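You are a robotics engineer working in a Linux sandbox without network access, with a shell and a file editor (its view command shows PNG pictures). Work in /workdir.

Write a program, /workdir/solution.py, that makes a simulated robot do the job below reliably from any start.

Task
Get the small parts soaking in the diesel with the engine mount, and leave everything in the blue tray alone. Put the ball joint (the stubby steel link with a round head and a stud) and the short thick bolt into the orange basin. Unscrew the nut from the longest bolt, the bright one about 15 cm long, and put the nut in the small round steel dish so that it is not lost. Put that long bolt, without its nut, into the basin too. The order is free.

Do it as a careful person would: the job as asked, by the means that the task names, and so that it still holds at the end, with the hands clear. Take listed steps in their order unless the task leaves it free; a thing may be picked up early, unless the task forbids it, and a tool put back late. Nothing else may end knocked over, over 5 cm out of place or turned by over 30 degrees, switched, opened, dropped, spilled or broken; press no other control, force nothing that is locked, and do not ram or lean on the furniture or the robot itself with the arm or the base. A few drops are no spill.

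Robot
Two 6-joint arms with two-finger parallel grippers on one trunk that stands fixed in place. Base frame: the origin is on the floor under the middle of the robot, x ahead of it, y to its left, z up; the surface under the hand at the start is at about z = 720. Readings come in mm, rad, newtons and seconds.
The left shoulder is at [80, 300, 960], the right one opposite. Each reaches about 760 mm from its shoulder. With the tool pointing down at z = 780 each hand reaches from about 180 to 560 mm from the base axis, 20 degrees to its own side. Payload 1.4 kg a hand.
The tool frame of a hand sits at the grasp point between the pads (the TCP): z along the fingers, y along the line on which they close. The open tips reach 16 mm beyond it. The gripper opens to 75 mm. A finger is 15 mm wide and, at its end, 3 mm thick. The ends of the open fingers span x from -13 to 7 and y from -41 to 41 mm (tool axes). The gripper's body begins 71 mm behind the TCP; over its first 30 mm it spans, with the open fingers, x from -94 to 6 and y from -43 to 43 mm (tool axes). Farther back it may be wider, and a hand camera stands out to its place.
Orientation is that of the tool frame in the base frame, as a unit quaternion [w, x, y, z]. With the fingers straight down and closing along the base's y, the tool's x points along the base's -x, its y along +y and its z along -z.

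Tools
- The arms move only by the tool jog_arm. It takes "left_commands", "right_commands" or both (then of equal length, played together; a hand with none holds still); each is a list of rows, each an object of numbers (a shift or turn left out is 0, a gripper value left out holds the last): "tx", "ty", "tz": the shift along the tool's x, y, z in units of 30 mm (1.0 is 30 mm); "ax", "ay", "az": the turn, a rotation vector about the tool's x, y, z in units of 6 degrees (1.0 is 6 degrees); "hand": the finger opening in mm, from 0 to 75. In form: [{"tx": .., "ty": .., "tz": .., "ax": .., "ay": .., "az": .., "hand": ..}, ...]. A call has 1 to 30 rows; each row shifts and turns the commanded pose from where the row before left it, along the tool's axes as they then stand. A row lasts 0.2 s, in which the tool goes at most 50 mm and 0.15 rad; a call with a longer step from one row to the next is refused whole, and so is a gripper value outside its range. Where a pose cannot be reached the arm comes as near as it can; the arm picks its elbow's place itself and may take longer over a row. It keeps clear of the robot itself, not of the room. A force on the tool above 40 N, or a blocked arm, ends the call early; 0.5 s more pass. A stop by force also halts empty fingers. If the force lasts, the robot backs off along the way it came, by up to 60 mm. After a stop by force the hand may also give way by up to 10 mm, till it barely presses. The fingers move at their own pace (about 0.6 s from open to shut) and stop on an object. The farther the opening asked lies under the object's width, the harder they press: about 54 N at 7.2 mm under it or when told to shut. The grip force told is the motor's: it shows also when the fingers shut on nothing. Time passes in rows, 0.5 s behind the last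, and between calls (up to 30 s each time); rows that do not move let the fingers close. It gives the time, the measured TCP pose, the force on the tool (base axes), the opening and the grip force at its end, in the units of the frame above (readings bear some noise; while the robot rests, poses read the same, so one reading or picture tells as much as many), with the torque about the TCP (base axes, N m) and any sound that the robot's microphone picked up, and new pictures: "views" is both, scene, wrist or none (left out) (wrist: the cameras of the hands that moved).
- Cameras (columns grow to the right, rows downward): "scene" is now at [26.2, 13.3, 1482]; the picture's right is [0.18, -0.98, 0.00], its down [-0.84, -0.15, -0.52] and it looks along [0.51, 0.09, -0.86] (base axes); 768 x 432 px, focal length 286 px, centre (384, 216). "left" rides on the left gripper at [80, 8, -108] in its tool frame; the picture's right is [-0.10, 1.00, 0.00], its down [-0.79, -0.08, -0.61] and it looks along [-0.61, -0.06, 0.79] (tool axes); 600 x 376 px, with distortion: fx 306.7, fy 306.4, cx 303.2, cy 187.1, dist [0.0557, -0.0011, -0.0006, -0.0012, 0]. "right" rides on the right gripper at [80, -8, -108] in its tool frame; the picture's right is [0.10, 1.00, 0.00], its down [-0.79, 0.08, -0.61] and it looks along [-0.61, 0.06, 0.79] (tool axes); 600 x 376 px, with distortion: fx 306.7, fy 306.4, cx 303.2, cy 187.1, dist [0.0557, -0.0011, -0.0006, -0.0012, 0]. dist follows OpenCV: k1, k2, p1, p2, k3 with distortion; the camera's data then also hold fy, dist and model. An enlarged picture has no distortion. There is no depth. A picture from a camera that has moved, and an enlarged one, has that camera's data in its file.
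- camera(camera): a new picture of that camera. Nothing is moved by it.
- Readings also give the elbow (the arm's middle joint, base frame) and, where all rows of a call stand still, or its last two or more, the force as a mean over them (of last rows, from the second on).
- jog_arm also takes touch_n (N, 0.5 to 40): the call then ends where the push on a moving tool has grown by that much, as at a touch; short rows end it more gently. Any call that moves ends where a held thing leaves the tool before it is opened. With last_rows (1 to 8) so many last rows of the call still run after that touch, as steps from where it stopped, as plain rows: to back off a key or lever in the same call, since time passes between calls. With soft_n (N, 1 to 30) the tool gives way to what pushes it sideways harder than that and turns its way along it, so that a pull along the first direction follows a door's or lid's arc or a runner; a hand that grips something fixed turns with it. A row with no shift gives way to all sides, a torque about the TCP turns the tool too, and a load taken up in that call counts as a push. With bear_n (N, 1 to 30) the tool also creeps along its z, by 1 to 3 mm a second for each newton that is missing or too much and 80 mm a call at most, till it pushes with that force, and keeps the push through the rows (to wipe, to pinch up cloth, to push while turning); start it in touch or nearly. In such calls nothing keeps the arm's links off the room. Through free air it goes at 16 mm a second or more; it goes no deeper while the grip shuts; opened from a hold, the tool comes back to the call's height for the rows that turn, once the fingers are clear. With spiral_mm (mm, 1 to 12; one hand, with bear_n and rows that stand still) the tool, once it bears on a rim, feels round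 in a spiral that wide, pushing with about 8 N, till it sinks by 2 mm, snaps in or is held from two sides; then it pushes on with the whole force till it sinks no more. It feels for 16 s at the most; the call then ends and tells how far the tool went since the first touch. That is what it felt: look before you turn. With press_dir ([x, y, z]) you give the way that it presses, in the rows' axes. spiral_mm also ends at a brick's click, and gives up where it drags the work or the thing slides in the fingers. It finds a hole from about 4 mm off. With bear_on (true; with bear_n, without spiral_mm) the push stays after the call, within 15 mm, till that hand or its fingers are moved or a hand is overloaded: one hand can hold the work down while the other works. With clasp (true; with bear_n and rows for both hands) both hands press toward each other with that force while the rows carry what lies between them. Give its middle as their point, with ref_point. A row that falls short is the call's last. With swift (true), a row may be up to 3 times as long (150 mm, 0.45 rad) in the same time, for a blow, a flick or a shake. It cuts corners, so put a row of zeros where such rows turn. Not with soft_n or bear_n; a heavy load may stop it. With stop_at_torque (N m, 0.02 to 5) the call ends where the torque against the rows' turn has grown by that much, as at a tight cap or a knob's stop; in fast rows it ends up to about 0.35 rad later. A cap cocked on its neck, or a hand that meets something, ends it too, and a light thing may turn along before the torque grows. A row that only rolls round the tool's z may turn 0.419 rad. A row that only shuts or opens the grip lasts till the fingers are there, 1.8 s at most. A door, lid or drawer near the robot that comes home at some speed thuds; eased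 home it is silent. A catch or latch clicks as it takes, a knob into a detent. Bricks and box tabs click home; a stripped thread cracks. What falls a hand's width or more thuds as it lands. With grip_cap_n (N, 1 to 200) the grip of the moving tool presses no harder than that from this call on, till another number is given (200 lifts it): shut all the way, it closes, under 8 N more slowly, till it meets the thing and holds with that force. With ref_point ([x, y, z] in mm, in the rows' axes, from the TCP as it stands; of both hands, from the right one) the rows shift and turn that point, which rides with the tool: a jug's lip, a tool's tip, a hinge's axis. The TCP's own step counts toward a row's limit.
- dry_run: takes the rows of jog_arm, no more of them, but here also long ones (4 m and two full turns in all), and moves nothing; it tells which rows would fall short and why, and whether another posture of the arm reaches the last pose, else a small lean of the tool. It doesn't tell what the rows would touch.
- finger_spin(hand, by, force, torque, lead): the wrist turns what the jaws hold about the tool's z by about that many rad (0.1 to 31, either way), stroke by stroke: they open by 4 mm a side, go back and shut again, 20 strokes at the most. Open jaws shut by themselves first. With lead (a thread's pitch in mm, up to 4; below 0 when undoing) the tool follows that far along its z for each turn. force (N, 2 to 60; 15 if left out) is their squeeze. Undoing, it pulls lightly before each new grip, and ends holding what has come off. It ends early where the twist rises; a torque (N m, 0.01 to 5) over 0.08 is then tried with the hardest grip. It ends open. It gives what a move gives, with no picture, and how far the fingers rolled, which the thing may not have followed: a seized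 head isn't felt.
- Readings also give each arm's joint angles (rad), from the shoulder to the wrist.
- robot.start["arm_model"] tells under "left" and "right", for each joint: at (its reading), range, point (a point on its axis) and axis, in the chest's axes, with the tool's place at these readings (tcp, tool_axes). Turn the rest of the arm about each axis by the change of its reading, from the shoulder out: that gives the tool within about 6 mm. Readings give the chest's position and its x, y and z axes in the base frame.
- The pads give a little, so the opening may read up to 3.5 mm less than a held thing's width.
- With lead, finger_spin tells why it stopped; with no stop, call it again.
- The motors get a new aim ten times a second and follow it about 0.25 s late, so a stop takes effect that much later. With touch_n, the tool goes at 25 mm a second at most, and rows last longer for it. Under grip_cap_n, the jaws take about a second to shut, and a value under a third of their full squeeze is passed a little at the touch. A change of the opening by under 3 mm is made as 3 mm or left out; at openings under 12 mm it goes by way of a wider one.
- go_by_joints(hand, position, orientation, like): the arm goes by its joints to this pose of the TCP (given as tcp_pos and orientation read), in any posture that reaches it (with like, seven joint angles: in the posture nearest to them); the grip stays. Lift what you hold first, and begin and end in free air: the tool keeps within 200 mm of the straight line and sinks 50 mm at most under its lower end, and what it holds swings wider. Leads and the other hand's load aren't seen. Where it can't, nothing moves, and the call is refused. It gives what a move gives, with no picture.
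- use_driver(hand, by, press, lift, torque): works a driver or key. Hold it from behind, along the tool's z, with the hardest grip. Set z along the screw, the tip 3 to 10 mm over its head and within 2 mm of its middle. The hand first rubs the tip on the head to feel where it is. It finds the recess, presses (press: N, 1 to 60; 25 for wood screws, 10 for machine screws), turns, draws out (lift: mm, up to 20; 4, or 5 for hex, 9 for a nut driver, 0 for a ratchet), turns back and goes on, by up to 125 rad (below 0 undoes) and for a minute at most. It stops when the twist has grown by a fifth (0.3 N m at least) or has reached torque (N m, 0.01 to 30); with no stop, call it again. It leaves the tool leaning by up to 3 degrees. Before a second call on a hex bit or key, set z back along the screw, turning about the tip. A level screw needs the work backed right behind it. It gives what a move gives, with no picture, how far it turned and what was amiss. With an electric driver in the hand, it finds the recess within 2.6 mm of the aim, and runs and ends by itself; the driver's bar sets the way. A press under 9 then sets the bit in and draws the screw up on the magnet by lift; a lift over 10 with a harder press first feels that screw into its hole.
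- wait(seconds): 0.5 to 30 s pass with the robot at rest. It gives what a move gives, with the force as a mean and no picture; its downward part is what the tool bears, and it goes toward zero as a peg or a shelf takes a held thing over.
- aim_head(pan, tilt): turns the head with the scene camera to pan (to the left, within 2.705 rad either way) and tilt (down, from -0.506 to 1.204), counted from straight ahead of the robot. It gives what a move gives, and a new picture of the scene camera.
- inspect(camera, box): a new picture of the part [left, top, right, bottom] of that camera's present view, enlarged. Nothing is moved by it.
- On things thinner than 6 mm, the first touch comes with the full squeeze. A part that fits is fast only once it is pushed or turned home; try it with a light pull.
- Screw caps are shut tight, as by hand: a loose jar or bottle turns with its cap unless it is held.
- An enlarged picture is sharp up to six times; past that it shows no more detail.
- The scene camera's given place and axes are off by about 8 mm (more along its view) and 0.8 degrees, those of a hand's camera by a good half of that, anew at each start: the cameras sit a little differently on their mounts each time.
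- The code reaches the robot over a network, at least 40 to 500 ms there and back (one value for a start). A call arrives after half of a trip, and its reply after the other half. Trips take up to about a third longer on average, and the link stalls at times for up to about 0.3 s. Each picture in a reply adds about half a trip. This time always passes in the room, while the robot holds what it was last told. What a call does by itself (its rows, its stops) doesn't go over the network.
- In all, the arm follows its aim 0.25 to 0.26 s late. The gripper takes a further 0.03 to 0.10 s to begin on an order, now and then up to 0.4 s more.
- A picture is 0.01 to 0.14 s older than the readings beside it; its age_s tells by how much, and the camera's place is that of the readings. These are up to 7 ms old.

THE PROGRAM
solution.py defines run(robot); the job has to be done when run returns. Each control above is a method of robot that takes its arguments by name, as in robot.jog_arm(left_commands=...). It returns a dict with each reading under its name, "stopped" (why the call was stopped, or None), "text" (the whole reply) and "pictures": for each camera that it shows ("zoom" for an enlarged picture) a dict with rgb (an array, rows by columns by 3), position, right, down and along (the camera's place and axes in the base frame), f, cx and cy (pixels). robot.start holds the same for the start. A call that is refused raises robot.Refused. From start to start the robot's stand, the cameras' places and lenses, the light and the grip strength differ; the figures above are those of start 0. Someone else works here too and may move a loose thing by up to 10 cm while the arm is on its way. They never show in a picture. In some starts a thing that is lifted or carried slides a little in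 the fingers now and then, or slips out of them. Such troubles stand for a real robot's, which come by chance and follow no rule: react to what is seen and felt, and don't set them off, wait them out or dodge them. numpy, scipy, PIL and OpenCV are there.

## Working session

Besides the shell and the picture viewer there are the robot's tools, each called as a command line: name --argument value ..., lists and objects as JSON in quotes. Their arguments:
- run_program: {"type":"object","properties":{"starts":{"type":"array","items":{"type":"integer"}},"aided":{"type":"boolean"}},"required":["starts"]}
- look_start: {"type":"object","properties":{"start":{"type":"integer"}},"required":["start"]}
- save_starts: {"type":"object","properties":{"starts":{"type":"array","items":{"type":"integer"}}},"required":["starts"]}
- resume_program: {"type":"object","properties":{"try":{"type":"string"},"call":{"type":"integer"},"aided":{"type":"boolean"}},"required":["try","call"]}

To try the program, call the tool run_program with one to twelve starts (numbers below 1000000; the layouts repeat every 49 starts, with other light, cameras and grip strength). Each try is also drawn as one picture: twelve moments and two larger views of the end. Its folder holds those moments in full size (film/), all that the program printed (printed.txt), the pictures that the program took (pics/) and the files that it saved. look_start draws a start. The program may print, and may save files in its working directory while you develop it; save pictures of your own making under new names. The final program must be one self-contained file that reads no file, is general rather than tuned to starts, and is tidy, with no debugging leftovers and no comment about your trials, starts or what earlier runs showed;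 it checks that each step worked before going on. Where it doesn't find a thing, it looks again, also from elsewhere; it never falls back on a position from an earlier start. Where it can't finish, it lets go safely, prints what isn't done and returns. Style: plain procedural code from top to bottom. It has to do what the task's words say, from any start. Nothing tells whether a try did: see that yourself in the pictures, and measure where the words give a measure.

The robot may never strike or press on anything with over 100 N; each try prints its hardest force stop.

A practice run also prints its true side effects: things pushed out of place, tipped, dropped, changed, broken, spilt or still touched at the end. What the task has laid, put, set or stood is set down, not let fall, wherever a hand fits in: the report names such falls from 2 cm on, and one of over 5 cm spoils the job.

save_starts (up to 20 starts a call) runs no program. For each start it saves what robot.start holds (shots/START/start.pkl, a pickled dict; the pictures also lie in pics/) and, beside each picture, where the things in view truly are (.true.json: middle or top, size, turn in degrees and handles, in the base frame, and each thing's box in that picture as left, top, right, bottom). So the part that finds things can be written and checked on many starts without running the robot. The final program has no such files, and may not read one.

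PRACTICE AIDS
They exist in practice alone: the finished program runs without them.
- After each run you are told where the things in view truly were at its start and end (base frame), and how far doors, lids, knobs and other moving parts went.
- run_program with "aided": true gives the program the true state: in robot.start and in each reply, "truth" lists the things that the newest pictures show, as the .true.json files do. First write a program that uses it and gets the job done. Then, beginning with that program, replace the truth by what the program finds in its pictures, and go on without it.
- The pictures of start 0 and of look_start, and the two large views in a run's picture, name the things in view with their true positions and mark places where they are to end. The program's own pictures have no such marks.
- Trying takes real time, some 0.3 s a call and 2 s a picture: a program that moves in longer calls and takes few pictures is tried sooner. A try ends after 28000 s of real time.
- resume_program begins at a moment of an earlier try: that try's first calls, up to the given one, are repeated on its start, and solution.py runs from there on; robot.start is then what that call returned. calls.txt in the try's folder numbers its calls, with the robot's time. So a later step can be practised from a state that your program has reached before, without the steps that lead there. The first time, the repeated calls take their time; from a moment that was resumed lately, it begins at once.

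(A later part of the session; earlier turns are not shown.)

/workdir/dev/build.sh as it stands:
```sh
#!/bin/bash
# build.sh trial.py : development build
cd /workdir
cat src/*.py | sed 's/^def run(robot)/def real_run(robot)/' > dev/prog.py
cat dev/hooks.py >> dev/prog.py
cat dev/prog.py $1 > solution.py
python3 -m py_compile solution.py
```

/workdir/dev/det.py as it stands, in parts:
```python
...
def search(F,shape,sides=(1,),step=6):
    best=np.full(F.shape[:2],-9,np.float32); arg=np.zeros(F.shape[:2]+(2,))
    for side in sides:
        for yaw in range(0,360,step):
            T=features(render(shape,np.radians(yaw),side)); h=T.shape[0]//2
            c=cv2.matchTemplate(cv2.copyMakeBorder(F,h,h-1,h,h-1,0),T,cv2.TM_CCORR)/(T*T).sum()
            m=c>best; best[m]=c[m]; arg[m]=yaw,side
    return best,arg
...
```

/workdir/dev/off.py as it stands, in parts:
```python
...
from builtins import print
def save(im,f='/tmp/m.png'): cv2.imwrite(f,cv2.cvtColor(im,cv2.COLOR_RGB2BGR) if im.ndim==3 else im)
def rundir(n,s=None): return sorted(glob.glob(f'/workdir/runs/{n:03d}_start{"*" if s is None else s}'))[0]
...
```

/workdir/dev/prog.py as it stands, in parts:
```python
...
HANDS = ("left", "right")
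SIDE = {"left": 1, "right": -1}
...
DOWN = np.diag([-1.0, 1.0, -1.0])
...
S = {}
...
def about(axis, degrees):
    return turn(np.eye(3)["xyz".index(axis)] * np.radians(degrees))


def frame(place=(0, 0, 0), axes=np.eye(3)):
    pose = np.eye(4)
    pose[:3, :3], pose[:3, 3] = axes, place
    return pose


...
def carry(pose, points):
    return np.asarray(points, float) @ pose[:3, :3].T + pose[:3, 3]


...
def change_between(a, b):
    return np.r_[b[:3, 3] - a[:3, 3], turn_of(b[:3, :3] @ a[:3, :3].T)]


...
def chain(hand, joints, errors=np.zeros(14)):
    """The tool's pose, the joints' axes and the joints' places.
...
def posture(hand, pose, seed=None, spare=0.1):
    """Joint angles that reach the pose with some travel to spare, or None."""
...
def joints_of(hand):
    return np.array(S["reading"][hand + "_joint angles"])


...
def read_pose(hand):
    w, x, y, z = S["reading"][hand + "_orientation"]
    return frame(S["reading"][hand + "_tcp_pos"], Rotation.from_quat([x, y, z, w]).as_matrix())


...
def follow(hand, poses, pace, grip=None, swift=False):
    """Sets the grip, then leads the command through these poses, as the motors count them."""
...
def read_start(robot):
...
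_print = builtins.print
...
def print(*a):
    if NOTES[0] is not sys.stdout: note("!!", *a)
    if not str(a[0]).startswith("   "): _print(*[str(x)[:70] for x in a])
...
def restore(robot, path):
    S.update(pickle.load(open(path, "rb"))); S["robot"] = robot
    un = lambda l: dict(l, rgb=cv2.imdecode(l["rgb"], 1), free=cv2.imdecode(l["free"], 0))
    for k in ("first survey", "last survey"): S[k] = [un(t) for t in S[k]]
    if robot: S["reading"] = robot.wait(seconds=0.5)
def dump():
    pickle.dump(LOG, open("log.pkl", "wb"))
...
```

```bash
cd /workdir; grep -c ASTRAY runs/02*/notes.txt runs/019*/notes.txt; python3 - <<'E'
import pickle, numpy as np
np.set_printoptions(precision=3, suppress=True, linewidth=170)
d=pickle.load(open('shots/14/start.pkl','rb'))
m=d['arm_model']['right']
for k,v in m.items(): print(k, np.array(v))
print(d['text'][:3000] if 'text' in d else d.keys())
E
```

```text
runs/020_start0/notes.txt:0
runs/020_start10/notes.txt:0
runs/020_start11/notes.txt:0
runs/020_start12/notes.txt:0
runs/020_start13/notes.txt:0
runs/020_start2/notes.txt:0
runs/020_start3/notes.txt:0
runs/020_start5/notes.txt:0
runs/020_start6/notes.txt:0
runs/020_start7/notes.txt:0
runs/020_start8/notes.txt:0
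runs/020_start9/notes.txt:0
runs/021_start10/notes.txt:0
runs/021_start11/notes.txt:0
runs/021_start14/notes.txt:59
runs/021_start15/notes.txt:0
runs/021_start16/notes.txt:0
runs/021_start17/notes.txt:0
runs/021_start18/notes.txt:0
runs/021_start19/notes.txt:0
runs/021_start5/notes.txt:2
runs/021_start9/notes.txt:0
at [-0.005  0.459  0.     1.629  1.04   1.578 -0.006]
range [[-2.583  3.019]
 [-1.536  2.059]
 [ 0.     0.   ]
 [ 0.035  3.054]
 [-1.536  1.536]
 [ 0.035  3.107]
 [-2.059  2.059]]
point [[  60.  -300.   -40.9]
 [  80.  -300.1    0. ]
 [  80.  -300.1    0. ]
 [ 196.8 -300.7  236.7]
 [ 439.5 -301.9  167.8]
 [ 479.9 -302.1   94.3]
 [ 440.9 -302.2   58.5]]
axis [[ 0.     0.     1.   ]
 [ 0.005  1.     0.   ]
 [ 0.     0.     0.   ]
 [ 0.005  1.     0.   ]
 [ 0.005  1.     0.   ]
 [-1.     0.005 -0.013]
 [ 0.013 -0.007 -1.   ]]
slides [False False False False False False False]
tcp [ 398.7 -303.1  -73.1]
tool_axes [[-1.    -0.001 -0.013]
 [-0.001  1.    -0.007]
 [ 0.013 -0.007 -1.   ]]
clock: 0.0
left_tcp_pos: [398.0, 300.2, 884.8]
left_orientation: [0.003, 0.004, 1.0, 0.004]
left_wrist_force: [0.1, -0.2, 0.7]
left_wrist_torque: [0.0, -0.02, -0.04]
left_gripper_width: 75.0
left_gripper_force: 0.1
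left_joint angles: [0.003, 0.466, 0.0, 1.627, 1.044, 1.58, -0.003]
left_elbow: [198.9, 298.9, 1196.1]
right_tcp_pos: [398.8, -303.2, 886.9]
right_orientation: [0.007, 0.0, 1.0, -0.003]
right_wrist_force: [0.9, -0.7, 0.2]
right_wrist_torque: [-0.03, 0.0, 0.0]
right_gripper_width: 75.0
right_gripper_force: 0.0
right_joint angles: [-0.005, 0.459, 0.0, 1.63, 1.04, 1.578, -0.005]
right_elbow: [197.1, -301.0, 1197.0]
chest position: [-0.0, -0.0, 960.0]
chest axes: [[1.0, 0.0, 0.0], [0.0, 1.0, 0.0], [0.0, 0.0, 1.0]]
head pan, tilt: [0.14, 1.105]grep: runs/019*/notes.txt: No such file or directory
```

```bash
cd /workdir; grep -A12 ASTRAY runs/021_start5/notes.txt | cut -c1-200 | grep -v left_; python3 - <<'E'
import pickle, numpy as np,glob
np.set_printoptions(precision=3, suppress=True, linewidth=170)
for f in sorted(glob.glob('runs/021_start14/S_*.pkl')):
    d=pickle.load(open(f,'rb'))
    r=d['reading']
    print(f, r['clock'], r['right_joint angles'], r['right_tcp_pos'], r['right_elbow'])
d=pickle.load(open('runs/021_start14/S_s88.pkl','rb'))
print(d['reading']['text'])
print(d['errors'])
E
grep -n "!!\|checkpoint\|gripped\|grasp right" runs/021_start14/notes.txt | head -30; sed -n 60,90p runs/021_start14/calls.txt | tr '\n' ';'
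```

```text
[348] ASTRAY right [-11.12 -14.35 -20.07  -0.03   0.05  -0.01] clock: 348.5
right_tcp_pos: [613.6, -79.3, 752.8]
right_orientation: [0.284, 0.589, 0.756,
[348] at release [-5.63 -5.2  -6.85]
[348]    truth ball joint [618.0, -86.0, 738.0] -175.0
--
[352] ASTRAY right [ 4.4  10.8  29.15  0.02 -0.05  0.01] clock: 352.4
right_tcp_pos: [565.1, -65.8, 792.8]
right_orientation: [0.264, 0.59, 0.762, -
[352] checkpoint s170 calls 170
[363] basin [640 -50] 0.73 0.63
runs/021_start14/S_s119.pkl 242.1 [0.518, -0.344, 0.0, 2.641, 0.318, 1.831, 0.564] [281.0, -197.0, 864.0] [-0.3, -334.1, 1208.9]
runs/021_start14/S_s150.pkl 280.3 [0.504, -0.351, 0.0, 2.649, 0.312, 1.82, 0.548] [280.9, -199.3, 863.4] [-2.0, -334.0, 1208.0]
runs/021_start14/S_s171.pkl 308.1 [-0.003, 0.38, 0.0, 2.311, 0.079, 1.588, -0.037] [385.4, -305.8, 771.0] [178.1, -300.1, 1205.0]
runs/021_start14/S_s183.pkl 339.9 [0.473, 0.908, 0.0, 1.086, 0.991, 1.653, -1.855] [553.1, -110.5, 845.5] [263.0, -196.1, 1123.1]
runs/021_start14/S_s194.pkl 350.4 [-0.808, 0.278, 0.0, 1.566, 1.14, 1.623, -0.007] [287.7, -551.4, 962.1] [123.9, -366.9, 1213.9]
runs/021_start14/S_s224.pkl 386.6 [0.503, -0.356, 0.0, 2.644, 0.335, 1.824, 0.546] [278.9, -202.1, 864.1] [-3.1, -335.1, 1206.9]
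runs/021_start14/S_s255.pkl 423.9 [0.513, -0.358, 0.0, 2.646, 0.326, 1.826, 0.555] [279.2, -198.9, 864.9] [-3.0, -335.9, 1207.1]
runs/021_start14/S_s286.pkl 461.6 [0.518, -0.36, 0.0, 2.646, 0.328, 1.827, 0.56] [278.5, -198.0, 865.1] [-3.1, -335.8, 1207.0]
runs/021_start14/S_s88.pkl 203.7 [0.513, -0.367, 0.0, 2.655, 0.307, 1.833, 0.559] [281.6, -198.3, 865.9] [-5.0, -336.9, 1206.1]
clock: 203.7
left_tcp_pos: [299.5, 519.6, 958.0]
left_orientation: [-0.003, -0.381, 0.925, 0.001]
left_wrist_force: [0.8, 0.7, -0.2]
left_wrist_torque: [0.04, 0.05, 0.01]
left_gripper_width: 75.0
left_gripper_force: 0.1
left_joint angles: [-0.745, 0.38, 0.0, 1.459, 1.307, 1.576, 0.037]
left_elbow: [147.1, 379.9, 1204.9]
right_tcp_pos: [281.6, -198.3, 865.9]
right_orientation: [0.295, 0.057, 0.953, 0.029]
right_wrist_force: [2.3, -0.1, -2.9]
right_wrist_torque: [0.04, -0.04, 0.04]
right_gripper_width: 37.9
right_gripper_force: 0.0
right_joint angles: [0.513, -0.367, 0.0, 2.655, 0.307, 1.833, 0.559]
right_elbow: [-5.0, -336.9, 1206.1]
right joints allow a turn about the tool's z of: [1.571, -2.793]
chest position: [-0.0, -0.0, 960.0]
chest axes: [[1.0, 0.0, 0.0], [0.0, 1.0, 0.0], [0.0, 0.0, 1.0]]
head pan, tilt: [0.002, 1.002]
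{'left': array([-0.001,  0.01 ,  0.   ,  0.006,  0.02 ,  0.001, -0.051,  6.857, -3.333, -1.442,  0.003, -0.012,  0.   ,  0.015]), 'right': array([-0.004, -0.001,  0.   ,  0.007,  0.166, -0.035, -0.032, 41.268, -2.936, -6.856,  0.   ,  0.001, -0.   ,  0.015])}
40:[130] grasp right short bolt merit 16.4 gap 20 z [ 0.41 -0.02 -0.91] y [0.06 1.   0.  ] grip [ 7.92  0.   11.06]
154:[200] gripped short bolt 0.0 [ 23.69   0.68 -59.18] [-1.0, -1.3, 0.3]
155:[200] !! the right hand missed the short bolt
156:[204] checkpoint s88 calls 88
159:[209] grasp right short bolt merit 16.4 gap 20 z [ 0.41 -0.02 -0.91] y [0.06 1.   0.  ] grip [ 7.92  0.   11.06]
262:[238] gripped short bolt 0.0 [ 26.56  -1.89 -57.77] [-1.5, -0.8, 0.7]
263:[238] !! the right hand missed the short bolt
264:[242] checkpoint s119 calls 119
267:[247] grasp right short bolt merit 16.4 gap 20 z [ 0.41 -0.02 -0.91] y [0.06 1.   0.  ] grip [ 7.92  0.   11.06]
370:[277] gripped short bolt 0.0 [ 25.71   0.29 -57.22] [-2.1, -2.3, -0.6]
371:[277] !! the right hand missed the short bolt
372:[280] checkpoint s150 calls 150
375:[285] grasp right ball joint merit 18.2 gap 20 z [ 0.21  0.01 -0.98] y [-0.06  1.    0.  ] grip [41.47 -0.    6.9 ]
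379:[306] gripped ball joint 17.5 [-0.2  -0.03 -0.5 ] [-0.2, 0.7, 0.8]
381:[308] checkpoint s171 calls 171
392:[340] checkpoint s183 calls 183
396:[350] checkpoint s194 calls 194
399:[350] grasp right short bolt merit 16.4 gap 20 z [ 0.41 -0.02 -0.91] y [0.06 1.   0.  ] grip [ 7.92  0.   11.06]
513:[383] gripped short bolt 0.0 [ 28.42   3.03 -58.42] [-0.9, 0.2, 1.7]
514:[383] !! the right hand missed the short bolt
515:[387] checkpoint s224 calls 224
518:[392] grasp right short bolt merit 16.4 gap 20 z [ 0.41 -0.02 -0.91] y [0.06 1.   0.  ] grip [ 7.92  0.   11.06]
621:[420] gripped short bolt 0.0 [ 25.81  -0.3  -59.57] [-1.7, -0.2, 1.7]
622:[420] !! the right hand missed the short bolt
623:[424] checkpoint s255 calls 255
626:[429] grasp right short bolt merit 16.4 gap 20 z [ 0.41 -0.02 -0.91] y [0.06 1.   0.  ] grip [ 7.92  0.   11.06]
740:[458] gripped short bolt 0.0 [ 28.22   0.27 -58.94] [-0.7, -1.2, 0.3]
741:[458] !! the right hand missed the short bolt
742:[462] checkpoint s286 calls 286
743:[462] !! left ['short bolt']
60 170.6 s inspect;61 171.3 s inspect;62 171.9 s inspect;63 172.3 s inspect;64 172.7 s inspect;65 173.0 s inspect;66 173.4 s inspect;67 173.8 s inspect;68 176.6 s jog_arm;69 184.9 s jog_arm;70 185.9 s jog_arm;71 186.9 s jog_arm;72 187.8 s jog_arm;73 188.8 s jog_arm;74 189.1 s camera;75 190.9 s jog_arm;76 191.9 s jog_arm;77 192.8 s jog_arm;78 193.8 s jog_arm;79 194.8 s jog_arm;80 195.8 s jog_arm;81 196.7 s jog_arm;82 197.7 s jog_arm;83 198.9 s jog_arm;84 200.2 s jog_arm;85 200.4 s camera;86 200.8 s camera;87 201.2 s camera;88 203.7 s jog_arm;89 208.8 s jog_arm;90 209.1 s camera;
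```

```bash
cd /workdir; cat > dev/t9.py <<'E'
def rows_for(aim, poses):
    rows = []
    for pose in poses:
        change = change_between(aim, pose)
        step = np.r_[change[:3] @ aim[:3, :3] / 30, np.degrees(change[3:]) @ aim[:3, :3] / 6]
        rows.append(dict(zip(("tx", "ty", "tz", "ax", "ay", "az"), step.tolist()))); aim = pose
    return rows
def trial(robot):
    read_start(robot)
    aim = read_pose("right")
    def P(x, y, z, pitch, yaw=0): return frame((x, y, z), about("z", yaw) @ about("y", -pitch) @ DOWN)
    for p in [P(308, -202, 830, 35), P(325, -202, 780, 35), P(345, -202, 745, 35), P(345, -202, 745, 24), P(300, -202, 745, 24)]:
        r = robot.dry_run(right_commands=rows_for(aim, [P(398, -250, 850, 20), p]))
        _print(p[:3, 3], {k: v for k, v in r.items() if k != "pictures"})
    follow("right", [P(398, -250, 850, 20), P(300, -202, 850, 35)], 30)
    _print(S["reading"]["text"])
    follow("right", [P(345, -202, 770, 35)], 30)
    _print(S["reading"]["text"])
    follow("right", [], 30)
    _print(S["reading"]["text"])
E
dev/build.sh dev/t9.py
python3 - <<'E'
import sys; sys.path.insert(0,'dev')
import pickle, numpy as np
import prog as P
from prog import *
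restore(None,'runs/021_start14/S_s88.pkl')
e=S['errors']['right'].copy(); S['errors']['right']=np.zeros(14)
for pos,q in [((410.7,-393.1,924.9),[-0.031,0.002,0.999,0.01]),((308.1,-202.3,819.6),[0.301,0.059,0.952,0.02])]:
    w,x,y,z=q
    print(posture('right',frame(pos,Rotation.from_quat([x,y,z,w]).as_matrix()),spare=0))
import glob
for f in sorted(glob.glob('runs/02[01]_*')):
    g=sorted(glob.glob(f+'/S_*.pkl'))
    if g:
        d=pickle.load(open(g[0],'rb')); print(f[5:], d['errors']['left'][:7], d['errors']['right'][:7])
E
```

```text
[-0.23  0.6   0.    1.27  1.33  1.57 -0.23]
[ 0.45 -0.11  0.    2.71 -0.02  1.82  0.5 ]
020_start0 [-0.    0.    0.    0.   -0.08 -0.02 -0.03] [ 0.    0.    0.    0.01  0.01  0.01 -0.  ]
020_start10 [ 0.01 -0.    0.    0.    0.02  0.02 -0.01] [-0.01 -0.    0.    0.   -0.01 -0.03  0.01]
020_start11 [-0.01  0.    0.    0.01  0.04 -0.03 -0.01] [ 0.   -0.    0.    0.01  0.01  0.    0.02]
020_start12 [-0.    0.    0.    0.   -0.05 -0.02 -0.01] [-0.    0.    0.    0.01  0.03  0.01 -0.05]
020_start13 [ 0.01 -0.    0.    0.    0.06  0.03 -0.04] [ 0.    0.01  0.   -0.   -0.02  0.01 -0.02]
020_start2 [-0.01  0.01  0.    0.   -0.02 -0.03 -0.04] [ 0.01  0.    0.    0.01 -0.03  0.03 -0.01]
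020_start3 [ 0.   -0.01  0.   -0.   -0.07 -0.   -0.01] [ 0.01 -0.    0.    0.   -0.03  0.04  0.08]
020_start5 [-0.01  0.01  0.    0.01  0.01 -0.02 -0.06] [ 0.    0.    0.   -0.   -0.04 -0.01 -0.03]
020_start6 [-0.    0.    0.    0.01  0.03 -0.01  0.01] [0.01 0.   0.   0.01 0.06 0.03 0.01]
020_start7 [-0.01  0.01  0.    0.    0.05 -0.03  0.01] [0.01 0.   0.   0.   0.03 0.02 0.03]
020_start8 [ 0.    0.    0.    0.01  0.05 -0.01 -0.01] [ 0.   -0.    0.    0.01  0.02 -0.    0.05]
020_start9 [-0.01 -0.    0.    0.   -0.03 -0.03  0.07] [ 0.    0.    0.    0.    0.02 -0.01 -0.03]
021_start10 [ 0.01 -0.    0.    0.    0.02  0.02 -0.01] [-0.01 -0.    0.    0.   -0.01 -0.02  0.01]
021_start11 [-0.01  0.    0.    0.01  0.03 -0.03 -0.01] [ 0.   -0.    0.    0.01  0.01  0.    0.02]
021_start14 [-0.    0.01  0.    0.01  0.02  0.   -0.05] [-0.   -0.    0.    0.01  0.17 -0.03 -0.03]
021_start15 [-0.01 -0.    0.    0.01  0.04 -0.02  0.01] [-0.01 -0.    0.    0.    0.01 -0.02 -0.02]
021_start16 [-0.   -0.    0.    0.    0.01 -0.01  0.1 ] [ 0.01  0.    0.    0.01 -0.02  0.01  0.06]
021_start17 [-0.02  0.01  0.    0.01  0.03 -0.06  0.02] [-0.01 -0.    0.    0.01  0.04 -0.01  0.  ]
021_start18 [-0.   -0.    0.    0.    0.03 -0.02 -0.03] [ 0.    0.    0.    0.01  0.06 -0.01  0.02]
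021_start19 [-0.01  0.    0.    0.    0.05 -0.02  0.05] [ 0.   -0.    0.    0.01  0.06  0.01  0.01]
021_start5 [-0.    0.01  0.    0.    0.02 -0.02 -0.06] [-0.    0.    0.    0.   -0.04 -0.   -0.03]
021_start9 [-0.01 -0.    0.    0.   -0.03 -0.03  0.07] [-0.   -0.    0.    0.01  0.03 -0.01 -0.03]
```

run_program --starts '[14]' --aided true

```text
start 14: the program ran to its end; ended at 6 s after 8 calls; force stops 0; side effects: basin is still touched; picture: runs/022_start14/film.png
truly, at the start (base frame, mm): ball joint middle [406.0, -303.0, 730.0], turned -90.0 degrees; wash basin middle [590.0, -50.0, 789.0], turned -90.0 degrees; thick short bolt middle [339.0, -220.0, 727.0], turned -90.0 degrees; longest bolt middle [377.0, 220.0, 728.0], turned -90.0 degrees; ball stud middle [429.0, -334.0, 732.0], turned to -0.0 degrees (shut 0.0, open 22.0); steel parts dish middle [620.0, 270.0, 741.0], turned -90.0 degrees; wash rag middle [549.0, -141.0, 733.0], its own corners [[520.0, -169.0, 750.0], [582.0, -170.0, 740.0], [579.0, -111.0, 724.0], [518.0, -110.0, 729.0]], 96% lying open; emery paper middle [528.0, -23.0, 734.0], its own corners [[520.0, -52.0, 724.0], [559.0, -20.0, 724.0], [533.0, 7.0, 724.0], [495.0, -26.0, 730.0]], 83% lying open; engine mount middle [637.0, -47.0, 793.0], turned 120.0 degrees; stud nut middle [630.0, -10.0, 832.0], turned 120.0 degrees; mount bracket middle [600.0, 646.0, 745.0], turned -90.0 degrees
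truly, at the end (base frame, mm): ball joint middle [406.0, -303.0, 730.0], turned -90.0 degrees; wash basin middle [591.0, -50.0, 789.0], turned -90.0 degrees; thick short bolt middle [339.0, -220.0, 727.0], turned -90.0 degrees; longest bolt middle [377.0, 220.0, 728.0], turned -90.0 degrees; ball stud middle [429.0, -334.0, 732.0], turned to -0.0 degrees (shut 0.0, open 22.0); wash rag middle [550.0, -140.0, 733.0], its own corners [[521.0, -169.0, 750.0], [583.0, -170.0, 740.0], [580.0, -111.0, 724.0], [518.0, -109.0, 729.0]], 96% lying open; steel parts dish middle [620.0, 270.0, 741.0], turned -90.0 degrees; emery paper middle [529.0, -23.0, 734.0], its own corners [[522.0, -52.0, 724.0], [560.0, -19.0, 724.0], [534.0, 7.0, 724.0], [496.0, -26.0, 730.0]], 84% lying open; engine mount middle [638.0, -47.0, 793.0], turned 120.0 degrees; stud nut middle [631.0, -9.0, 832.0], turned 120.0 degrees; mount bracket middle [600.0, 646.0, 745.0], turned -90.0 degrees
truly, parts that move: ball stud turns from 0 (shut) to 22 (open) degrees: -0 at the start, -0 to -0 on the way, -0 at the end
left_wrist_force: [-0.2, -0.2, -0.7]
left_wrist_torque: [-0.02, 0.04, 0.0]
left_gripper_width: 75.0
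left_gripper_force: 0.1
left_joint angles: [0.005, 0.466, 0.0, 1.627, 1.044, 1.58, -0.003]
left_elbow: [198.9, 298.9, 1196.1]
right_tcp_pos: [296.2, -203.8, 846.9]
right_orientation: [0.287, -0.001, 0.958, -0.004]
right_wrist_force: [2.1, 2.1, -0.3]
right_wrist_torque: [-0.02, 0.07, -0.03]
right_gripper_width: 75.0
right_gripper_force: 0.1
right_joint angles: [0.494, -0.223, 0.0, 2.639, 0.204, 1.843, 0.419]
right_elbow: [26.1, -318.1, 1217.1]
right joints allow a turn about the tool's z of: [1.745, -2.618]
chest position: [-0.0, -0.0, 960.0]
chest axes: [[1.0, 0.0, 0.0], [0.0, 1.0, 0.0], [0.0, 0.0, 1.0]]
head pan, tilt: [0.14, 1.105]
clock: 5.3
left_tcp_pos: [398.0, 300.1, 884.8]
left_orientation: [0.003, 0.004, 1.0, 0.004]
left_wrist_force: [-0.4, 0.2, 0.0]
left_wrist_torque: [0.0, 0.0, 0.0]
left_gripper_width: 75.0
left_gripper_force: 0.2
left_joint angles: [0.005, 0.466, 0.0, 1.627, 1.044, 1.58, -0.003]
left_elbow: [198.9, 298.9, 1196.1]
right_tcp_pos: [341.8, -202.2, 769.1]
right_orientation: [0.302, -0.003, 0.953, -0.001]
right_wrist_force: [-4.5, -0.4, 0.2]
right_wrist_torque: [-0.02, -0.1, 0.04]
right_gripper_width: 75.0
right_gripper_force: 0.0
right_joint angles: [0.415, 0.25, 0.0, 2.648, -0.326, 1.805, 0.342]
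right_elbow: [138.0, -265.9, 1215.9]
right joints allow a turn about the tool's z of: [1.745, -2.618]
chest position: [-0.0, -0.0, 960.0]
chest axes: [[1.0, 0.0, 0.0], [0.0, 1.0, 0.0], [0.0, 0.0, 1.0]]
head pan, tilt: [0.14, 1.105]
clock: 6.3
left_tcp_pos: [398.0, 300.1, 884.8]
left_orientation: [0.003, 0.004, 1.0, 0.004]
left_wrist_force: [0.4, -0.2, 0.0]
left_mean force: [0.22, 0.03, -0.1]
left_wrist_torque: [-0.03, 0.04, 0.02]
left_gripper_width: 75.0
left_gripper_force: 0.0
left_joint angles: [0.005, 0.466, 0.0, 1.627, 1.044, 1.58, -0.003]
left_elbow: [198.9, 298.9, 1196.1]
right_tcp_pos: [341.7, -202.3, 769.0]
right_orientation: [0.301, -0.003, 0.954, -0.001]
right_wrist_force: [-5.0, -0.7, 1.2]
right_mean force: [-4.26, -0.91, 1.04]
right_wrist_torque: [0.02, -0.11, 0.01]
right_gripper_width: 75.0
right_gripper_force: 0.0
right_joint angles: [0.415, 0.25, 0.0, 2.646, -0.325, 1.805, 0.342]
right_elbow: [138.0, -265.9, 1215.9]
right joints allow a turn about the tool's z of: [1.745, -2.618]
chest position: [-0.0, -0.0, 960.0]
chest axes: [[1.0, 0.0, 0.0], [0.0, 1.0, 0.0], [0.0, 0.0, 1.0]]
head pan, tilt: [0.14, 1.105]
real 37 cpu 0 MB 102
```

```bash
cd /workdir; head -c 2500 runs/022_start14/printed.txt
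```

```text
[ 308. -202.  830.] {'stopped': None, 'text': 'every row is in reach', 'every row is in reach': '', 'truth': [{'name': 'ball joint', 'centre': [406.0, -303.0, 730.0], 'size': [28.0, 71.0, 24.0], 'yaw': -90.0, 'tilt': 5, 'foot_top_z': [715.0, 745.0]}, {'name': 'wash basin', 'centre': [590.0, -50.0, 789.0], 'size': [445.0, 445.0, 138.0], 'yaw': -90.0, 'tilt': 0, 'foot_top_z': [720.0, 858.0]}, {'name': 'thick short bolt', 'centre': [339.0, -220.0, 727.0], 'size': [20.0, 17.0, 42.0], 'yaw': -90.0, 'tilt': 96, 'foot_top_z': [716.0, 738.0]}, {'name': 'longest bolt', 'centre': [377.0, 220.0, 728.0], 'size': [20.0, 17.0, 146.0], 'yaw': -90.0, 'tilt': 90, 'foot_top_z': [720.0, 737.0]}, {'name': 'ball stud', 'centre': [429.0, -334.0, 732.0], 'moves': 'turns', 'axis': [-0.09, 0.0, 1.0], 'pivot': [429.0, -300.0, 732.0], 'now': -0.0, 'shut_open': [0.0, 22.0]}, {'name': 'steel parts dish', 'centre': [620.0, 270.0, 741.0], 'size': [150.0, 146.0, 42.0], 'yaw': -90.0, 'tilt': 0, 'foot_top_z': [720.0, 762.0]}, {'name': 'wash rag', 'centre': [549.0, -141.0, 733.0], 'corners': [[582.0, -170.0, 740.0], [579.0, -111.0, 724.0], [518.0, -110.0, 729.0], [520.0, -169.0, 750.0]], 'top_z': 750.0, 'own_corners': [[520.0, -169.0, 750.0], [582.0, -170.0, 740.0], [579.0, -111.0, 724.0], [518.0, -110.0, 729.0]], 'lies_open': 0.96}, {'name': 'emery paper', 'centre': [528.0, -23.0, 734.0], 'corners': [[559.0, -20.0, 724.0], [533.0, 7.0, 724.0], [495.0, -26.0, 730.0], [520.0, -52.0, 724.0]], 'top_z': 741.0, 'own_corners': [[520.0, -52.0, 724.0], [559.0, -20.0, 724.0], [533.0, 7.0, 724.0], [495.0, -26.0, 730.0]], 'lies_open': 0.83}, {'name': 'engine mount', 'centre': [637.0, -47.0, 793.0], 'size': [128.0, 138.0, 84.0], 'yaw': 120.0, 'tilt': 90, 'foot_top_z': [724.0, 862.0]}, {'name': 'stud nut',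 'centre': [630.0, -10.0, 832.0], 'size': [20.0, 17.0, 8.0], 'yaw': 120.0, 'tilt': 90, 'foot_top_z': [823.0, 840.0]}, {'name': 'mount bracket', 'centre': [600.0, 646.0, 745.0], 'size': [219.0, 93.0, 50.0], 'yaw': -90.0, 'tilt': 0, 'foot_top_z': [720.0, 770.0]}]}
[ 325. -202.  780.] {'stopped': None, 'text': 'every row is in reach', 'every row is in reach': '', 'truth': [{'name': 'ball joint', 'centre': [406.0, -303.0, 730.0], 'size': [28.0, 71.0, 24.0], 'yaw': -90.0, 'tilt': 5, 'foot_top_z': [715.0, 745.0]}, {'name': 'wash basin', 'centre': [590.0, -50.0, 789.0], 'size': [445.0, 445.0, 138.0], 'yaw': -90.0, 'tilt': 0, 'foot_top_z': [720.0, 858.0]}, {'name': 'thick short bolt', 'centre': [339.0, -220.0,
```

```bash
cd /workdir; grep -a "^\[" runs/022_start14/printed.txt | sed "s/'truth.*//" | cut -c1-700
```

```text
[ 308. -202.  830.] {'stopped': None, 'text': 'every row is in reach', 'every row is in reach': '', 
[ 325. -202.  780.] {'stopped': None, 'text': 'every row is in reach', 'every row is in reach': '', 
[ 345. -202.  745.] {'stopped': None, 'text': 'every row is in reach', 'every row is in reach': '', 
[ 345. -202.  745.] {'stopped': None, 'text': 'every row is in reach', 'every row is in reach': '', 
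[ 300. -202.  745.] {'stopped': None, 'text': "right hand would fall short: row 2 (row 2: the arm would meet the robot's body; short by 12.0 mm and 0.0 rad; no clear posture reaches the last pose from here; it does with the tool turned by [-0.175, 0.192, -0.07] rad about the base axes)", 'right hand would fall short': "row 2 (row 2: the arm would meet the robot's body; short by 12.0 mm and 0.0 rad; no clear posture reaches the last pose from here; it does with the tool turned by [-0.175, 0.192, -0.07] rad about the base axes)", 
```

```bash
cd /workdir; cat > dev/t9.py <<'E'
def rows_for(aim, poses):
    rows = []
    for pose in poses:
        change = change_between(aim, pose)
        step = np.r_[change[:3] @ aim[:3, :3] / 30, np.degrees(change[3:]) @ aim[:3, :3] / 6]
        rows.append(dict(zip(("tx", "ty", "tz", "ax", "ay", "az"), step.tolist()))); aim = pose
    return rows
def trial(robot):
    read_start(robot)
    rng, out, t0 = np.random.default_rng(int(abs(read_pose("right")[0, 3]) * 10)), [], time.time()
    while len(out) < 260 and time.time() - t0 < 420:
        hand = HANDS[len(out) % 4 > 0]
        side = SIDE[hand]
        p = frame((rng.uniform(230, 370), side * rng.uniform(-60, 380), rng.uniform(730, 930)),
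                  about("z", rng.uniform(-70, 70)) @ about("x", rng.uniform(-30, 30)) @ about("y", -rng.uniform(0, 60)) @ DOWN)
        q = posture(hand, p, spare=0.03)
        if q is None: continue
        way = np.linspace(joints_of(hand), q, 45)[15:]
        r = robot.dry_run(**{hand + "_commands": rows_for(read_pose(hand), [chain(hand, j)[0] for j in way])})
        out.append((hand, way, r["text"]))
    pickle.dump((out, S["model"], S["chest"]), open("reach.pkl", "wb"))
E
dev/build.sh dev/t9.py
```

```text
(no output)
```

run_program --starts '[14,5]' --aided true

```text
start 14: the program ran to its end; ended at 69 s after 260 calls; force stops 0; side effects: none; picture: runs/023_start14/film.png
truly, at the start (base frame, mm): ball joint middle [406.0, -303.0, 730.0], turned -90.0 degrees; wash basin middle [590.0, -50.0, 789.0], turned -90.0 degrees; thick short bolt middle [339.0, -220.0, 727.0], turned -90.0 degrees; longest bolt middle [377.0, 220.0, 728.0], turned -90.0 degrees; ball stud middle [429.0, -334.0, 732.0], turned to -0.0 degrees (shut 0.0, open 22.0); steel parts dish middle [620.0, 270.0, 741.0], turned -90.0 degrees; wash rag middle [549.0, -141.0, 733.0], its own corners [[520.0, -169.0, 750.0], [582.0, -170.0, 740.0], [579.0, -111.0, 724.0], [518.0, -110.0, 729.0]], 96% lying open; emery paper middle [528.0, -23.0, 734.0], its own corners [[520.0, -52.0, 724.0], [559.0, -20.0, 724.0], [533.0, 7.0, 724.0], [495.0, -26.0, 730.0]], 83% lying open; engine mount middle [637.0, -47.0, 793.0], turned 120.0 degrees; stud nut middle [630.0, -10.0, 832.0], turned 120.0 degrees; mount bracket middle [600.0, 646.0, 745.0], turned -90.0 degrees
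truly, at the end (base frame, mm): ball joint middle [406.0, -303.0, 730.0], turned -90.0 degrees; wash basin middle [590.0, -50.0, 789.0], turned -90.0 degrees; thick short bolt middle [339.0, -220.0, 727.0], turned -90.0 degrees; longest bolt middle [377.0, 220.0, 728.0], turned -90.0 degrees; ball stud middle [429.0, -334.0, 732.0], turned to -0.0 degrees (shut 0.0, open 22.0); steel parts dish middle [620.0, 270.0, 741.0], turned -90.0 degrees; wash rag middle [549.0, -141.0, 733.0], its own corners [[520.0, -169.0, 750.0], [582.0, -170.0, 740.0], [579.0, -111.0, 724.0], [518.0, -110.0, 729.0]], 96% lying open; emery paper middle [528.0, -23.0, 734.0], its own corners [[520.0, -52.0, 724.0], [559.0, -20.0, 724.0], [533.0, 7.0, 724.0], [495.0, -26.0, 730.0]], 83% lying open; engine mount middle [637.0, -47.0, 793.0], turned 120.0 degrees; stud nut middle [630.0, -10.0, 832.0], turned 120.0 degrees; mount bracket middle [600.0, 646.0, 745.0], turned -90.0 degrees
truly, parts that move: ball stud turns from 0 (shut) to 22 (open) degrees: -0 at the start, -0 to -0 on the way, -0 at the end
real 177 cpu 5 MB 103

start 5: the program ran to its end; ended at 78 s after 260 calls; force stops 0; side effects: none; picture: runs/023_start5/film.png
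truly, at the start (base frame, mm): ball joint middle [456.0, -303.0, 730.0], turned -90.0 degrees; wash basin middle [640.0, -50.0, 789.0], turned -90.0 degrees; thick short bolt middle [389.0, -220.0, 727.0], turned -90.0 degrees; longest bolt middle [427.0, 220.0, 728.0], turned -90.0 degrees; ball stud middle [479.0, -334.0, 732.0], turned to -0.0 degrees (shut 0.0, open 22.0); bolt nut middle [378.0, 220.0, 728.0], turned -90.0 degrees; wash rag middle [599.0, -141.0, 733.0], its own corners [[570.0, -169.0, 750.0], [632.0, -170.0, 740.0], [629.0, -111.0, 724.0], [568.0, -110.0, 729.0]], 96% lying open; steel parts dish middle [670.0, 270.0, 741.0], turned -90.0 degrees; emery paper middle [578.0, -23.0, 734.0], its own corners [[570.0, -52.0, 724.0], [609.0, -20.0, 724.0], [583.0, 7.0, 724.0], [545.0, -26.0, 730.0]], 83% lying open; engine mount middle [687.0, -47.0, 793.0], turned 120.0 degrees; stud nut middle [680.0, -10.0, 832.0], turned 120.0 degrees; mount bracket middle [650.0, 646.0, 745.0], turned -90.0 degrees
truly, at the end (base frame, mm): ball joint middle [456.0, -303.0, 730.0], turned -90.0 degrees; wash basin middle [640.0, -50.0, 789.0], turned -90.0 degrees; thick short bolt middle [389.0, -220.0, 727.0], turned -90.0 degrees; longest bolt middle [427.0, 220.0, 728.0], turned -90.0 degrees; ball stud middle [479.0, -334.0, 732.0], turned to -0.0 degrees (shut 0.0, open 22.0); bolt nut middle [378.0, 220.0, 728.0], turned -90.0 degrees; wash rag middle [599.0, -141.0, 733.0], its own corners [[570.0, -169.0, 750.0], [632.0, -170.0, 740.0], [629.0, -111.0, 724.0], [568.0, -110.0, 729.0]], 96% lying open; steel parts dish middle [670.0, 270.0, 741.0], turned -90.0 degrees; emery paper middle [578.0, -23.0, 734.0], its own corners [[570.0, -52.0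, 724.0], [609.0, -20.0, 724.0], [583.0, 7.0, 724.0], [545.0, -26.0, 730.0]], 83% lying open; engine mount middle [687.0, -47.0, 793.0], turned 120.0 degrees; stud nut middle [680.0, -10.0, 832.0], turned 120.0 degrees; mount bracket middle [650.0, 646.0, 745.0], turned -90.0 degrees
truly, parts that move: ball stud turns from 0 (shut) to 22 (open) degrees: -0 at the start, -0 to -0 on the way, -0 at the end
real 189 cpu 5 MB 103
```

```bash
cd /workdir; cat > dev/r1.py <<'E'
import sys; sys.path.insert(0,'dev')
import pickle, re, numpy as np
from prog import *
import collections
data=[]
why=collections.Counter()
for s in (14,5):
    out,S['model'],S['chest']=pickle.load(open('runs/023_start%d/reach.pkl'%s,'rb'))
    for hand,way,text in out:
        m=re.search(r"\(row (\d+): ([^;]*);",text)
        if m: why[m.group(2)]+=1
        first=int(m.group(1))-1 if m else 99
        for i,j in enumerate(way[:first+1]):
            t,ax,pl=chain(hand,j)
            data.append((hand,j,t,pl,i==first,m.group(2) if i==first else '',i==first-1))
print(why)
print([t for _,_,t in out if 'short' in t][:3])
pickle.dump(data,open('/tmp/reach.pkl','wb'))
for hand,j,t,pl,bad,w,_ in data[:4000]:
    if bad:
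        f=np.array([1,-SIDE[hand],1])
        print(hand,j,'tcp',t[:3,3]*f,'cam',carry(t,(88,8*SIDE[hand],-118))*f,w[-16:])
E
python3 dev/r1.py | cut -c1-900
```

```text
Counter({"the arm would meet the robot's body": 68})
["left hand would fall short: row 23, 24, 25, 26, 27, 28, 29, 30 (row 
right [ 0.87  0.42  0.    2.38 -0.19  1.77  0.45] tcp [299.57 -39.37 762.44] cam [ 176.62 -101.48  814.96] the robot's body
right [ 0.68 -0.15  0.    2.63  0.76  2.51  1.39] tcp [ 245.02 -290.09  860.32] cam [ 134.67 -192.38  863.09] the robot's body
right [1.1  0.69 0.   1.82 0.43 2.17 0.53] tcp [301.28  12.29 772.12] cam [172.36 -27.19 831.73] the robot's body
right [1.02 0.85 0.   1.53 1.25 2.1  1.81] tcp [272.73 -43.85 784.  ] cam [177.86  59.6  829.07] the robot's body
right [0.64 0.1  0.   2.53 0.24 2.3  0.55] tcp [ 310.76 -232.43  824.57] cam [ 171.63 -200.66  861.51] the robot's body
right [-0.81 -0.27  0.    2.63  0.51  1.03 -0.14] tcp [ 243.19 -375.43  858.93] cam [ 112.74 -351.92  923.46] the robot's body
right [ 1.03  0.52  0.    2.5  -0.48  2.15  1.1 ] tcp [294.52 -26.43 747.08] cam [148.69 -21.62 768.11] the robot's body
right [0.71 0.42 0.   2.33 0.02 1.49 0.77] tcp [284.76 -49.55 764.86] cam [172.77 -85.85 853.59] the robot's body
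right [0.97 0.83 0.   1.61 0.77 1.73 1.01] tcp [263.32  17.02 748.1 ] cam [164.88  29.25 857.15] the robot's body
right [0.75 0.59 0.   2.14 0.68 2.26 1.17] tcp [ 288.11 -188.05  762.7 ] cam [ 174.35 -109.38  813.71] the robot's body
right [ 0.88  0.75  0.    2.79 -1.27  1.77  0.13] tcp [281.13 -75.68 717.88] cam [ 168.32 -170.38  724.22] the robot's body
right [ 0.47 -0.47  0.    2.58  0.69  2.   -0.12] tcp [ 249.57 -287.17  897.19] cam [ 128.21 -312.73  976.87] the robot's body
right [ 0.82  0.32  0.    2.53 -0.12  1.94  0.12] tcp [ 294.44 -129.43  764.42] cam [ 176.6  -190.34  828.73] the robot's body
```

```bash
cd /workdir; cat > dev/r2.py <<'E'
import sys; sys.path.insert(0,'dev')
import pickle, re, numpy as np
from prog import *
import collections
data=[]
for s in (14,5):
    out,S['model'],S['chest']=pickle.load(open('runs/023_start%d/reach.pkl'%s,'rb'))
    for hand,way,text in out:
        m=re.search(r"short: row (\d+)",text)
        first=int(m.group(1))-1 if m else 99
        if m and len(data)%50==0: print(text)
        for i,j in enumerate(way[:first+1]):
            t,ax,pl=chain(hand,j)
            f=np.array([1,-SIDE[hand],1])
            data.append((i==first,*(carry(t,(80,8*SIDE[hand],-108))*f),*(t[:3,3]*f),*j))
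D=np.array(data); np.save('/tmp/reach.npy',D)
print(D.shape,D[:,0].sum())
im=np.full((900,1500,3),255,np.uint8)
for k,(a,b,oa,ob) in enumerate([(2,1,480,-50),(2,3,480,-680)]):
  for bad in (0,1):
    for d in D[D[:,0]==bad]:
        u,v=int(1.2*(d[a]+oa))+k*750,880-int(2*(d[b]+ob))
        if k==1 and d[1]>200: continue
        cv2.circle(im,(u,v),4 if bad else 1,(0,0,255) if bad else (0,120,0),-1)
for x in range(50,400,50): cv2.putText(im,str(x),(0,880-2*(x-50)),0,0.5,(0,0,0))
for x in range(700,1100,50): cv2.putText(im,str(x),(750,880-2*(x-680)),0,0.5,(0,0,0))
for y in range(-400,150,100):
    for k in (0,1): cv2.putText(im,str(y),(int(1.2*(y+480))+750*k,895),0,0.5,(0,0,0))
cv2.imwrite('/tmp/m.png',im)
B=D[D[:,0]==1]; print(B[np.argsort(-B[:,1])][:25].round(2))
E
python3 dev/r2.py | cut -c1-700
```

```text
right hand would fall short: row 19, 20, 21, 22, 23, 24, 25, 26, 27, 2
(15318, 14) 68.0
[[   1.    188.16 -122.98  811.04  296.41  -83.26  741.53    0.99    0
```

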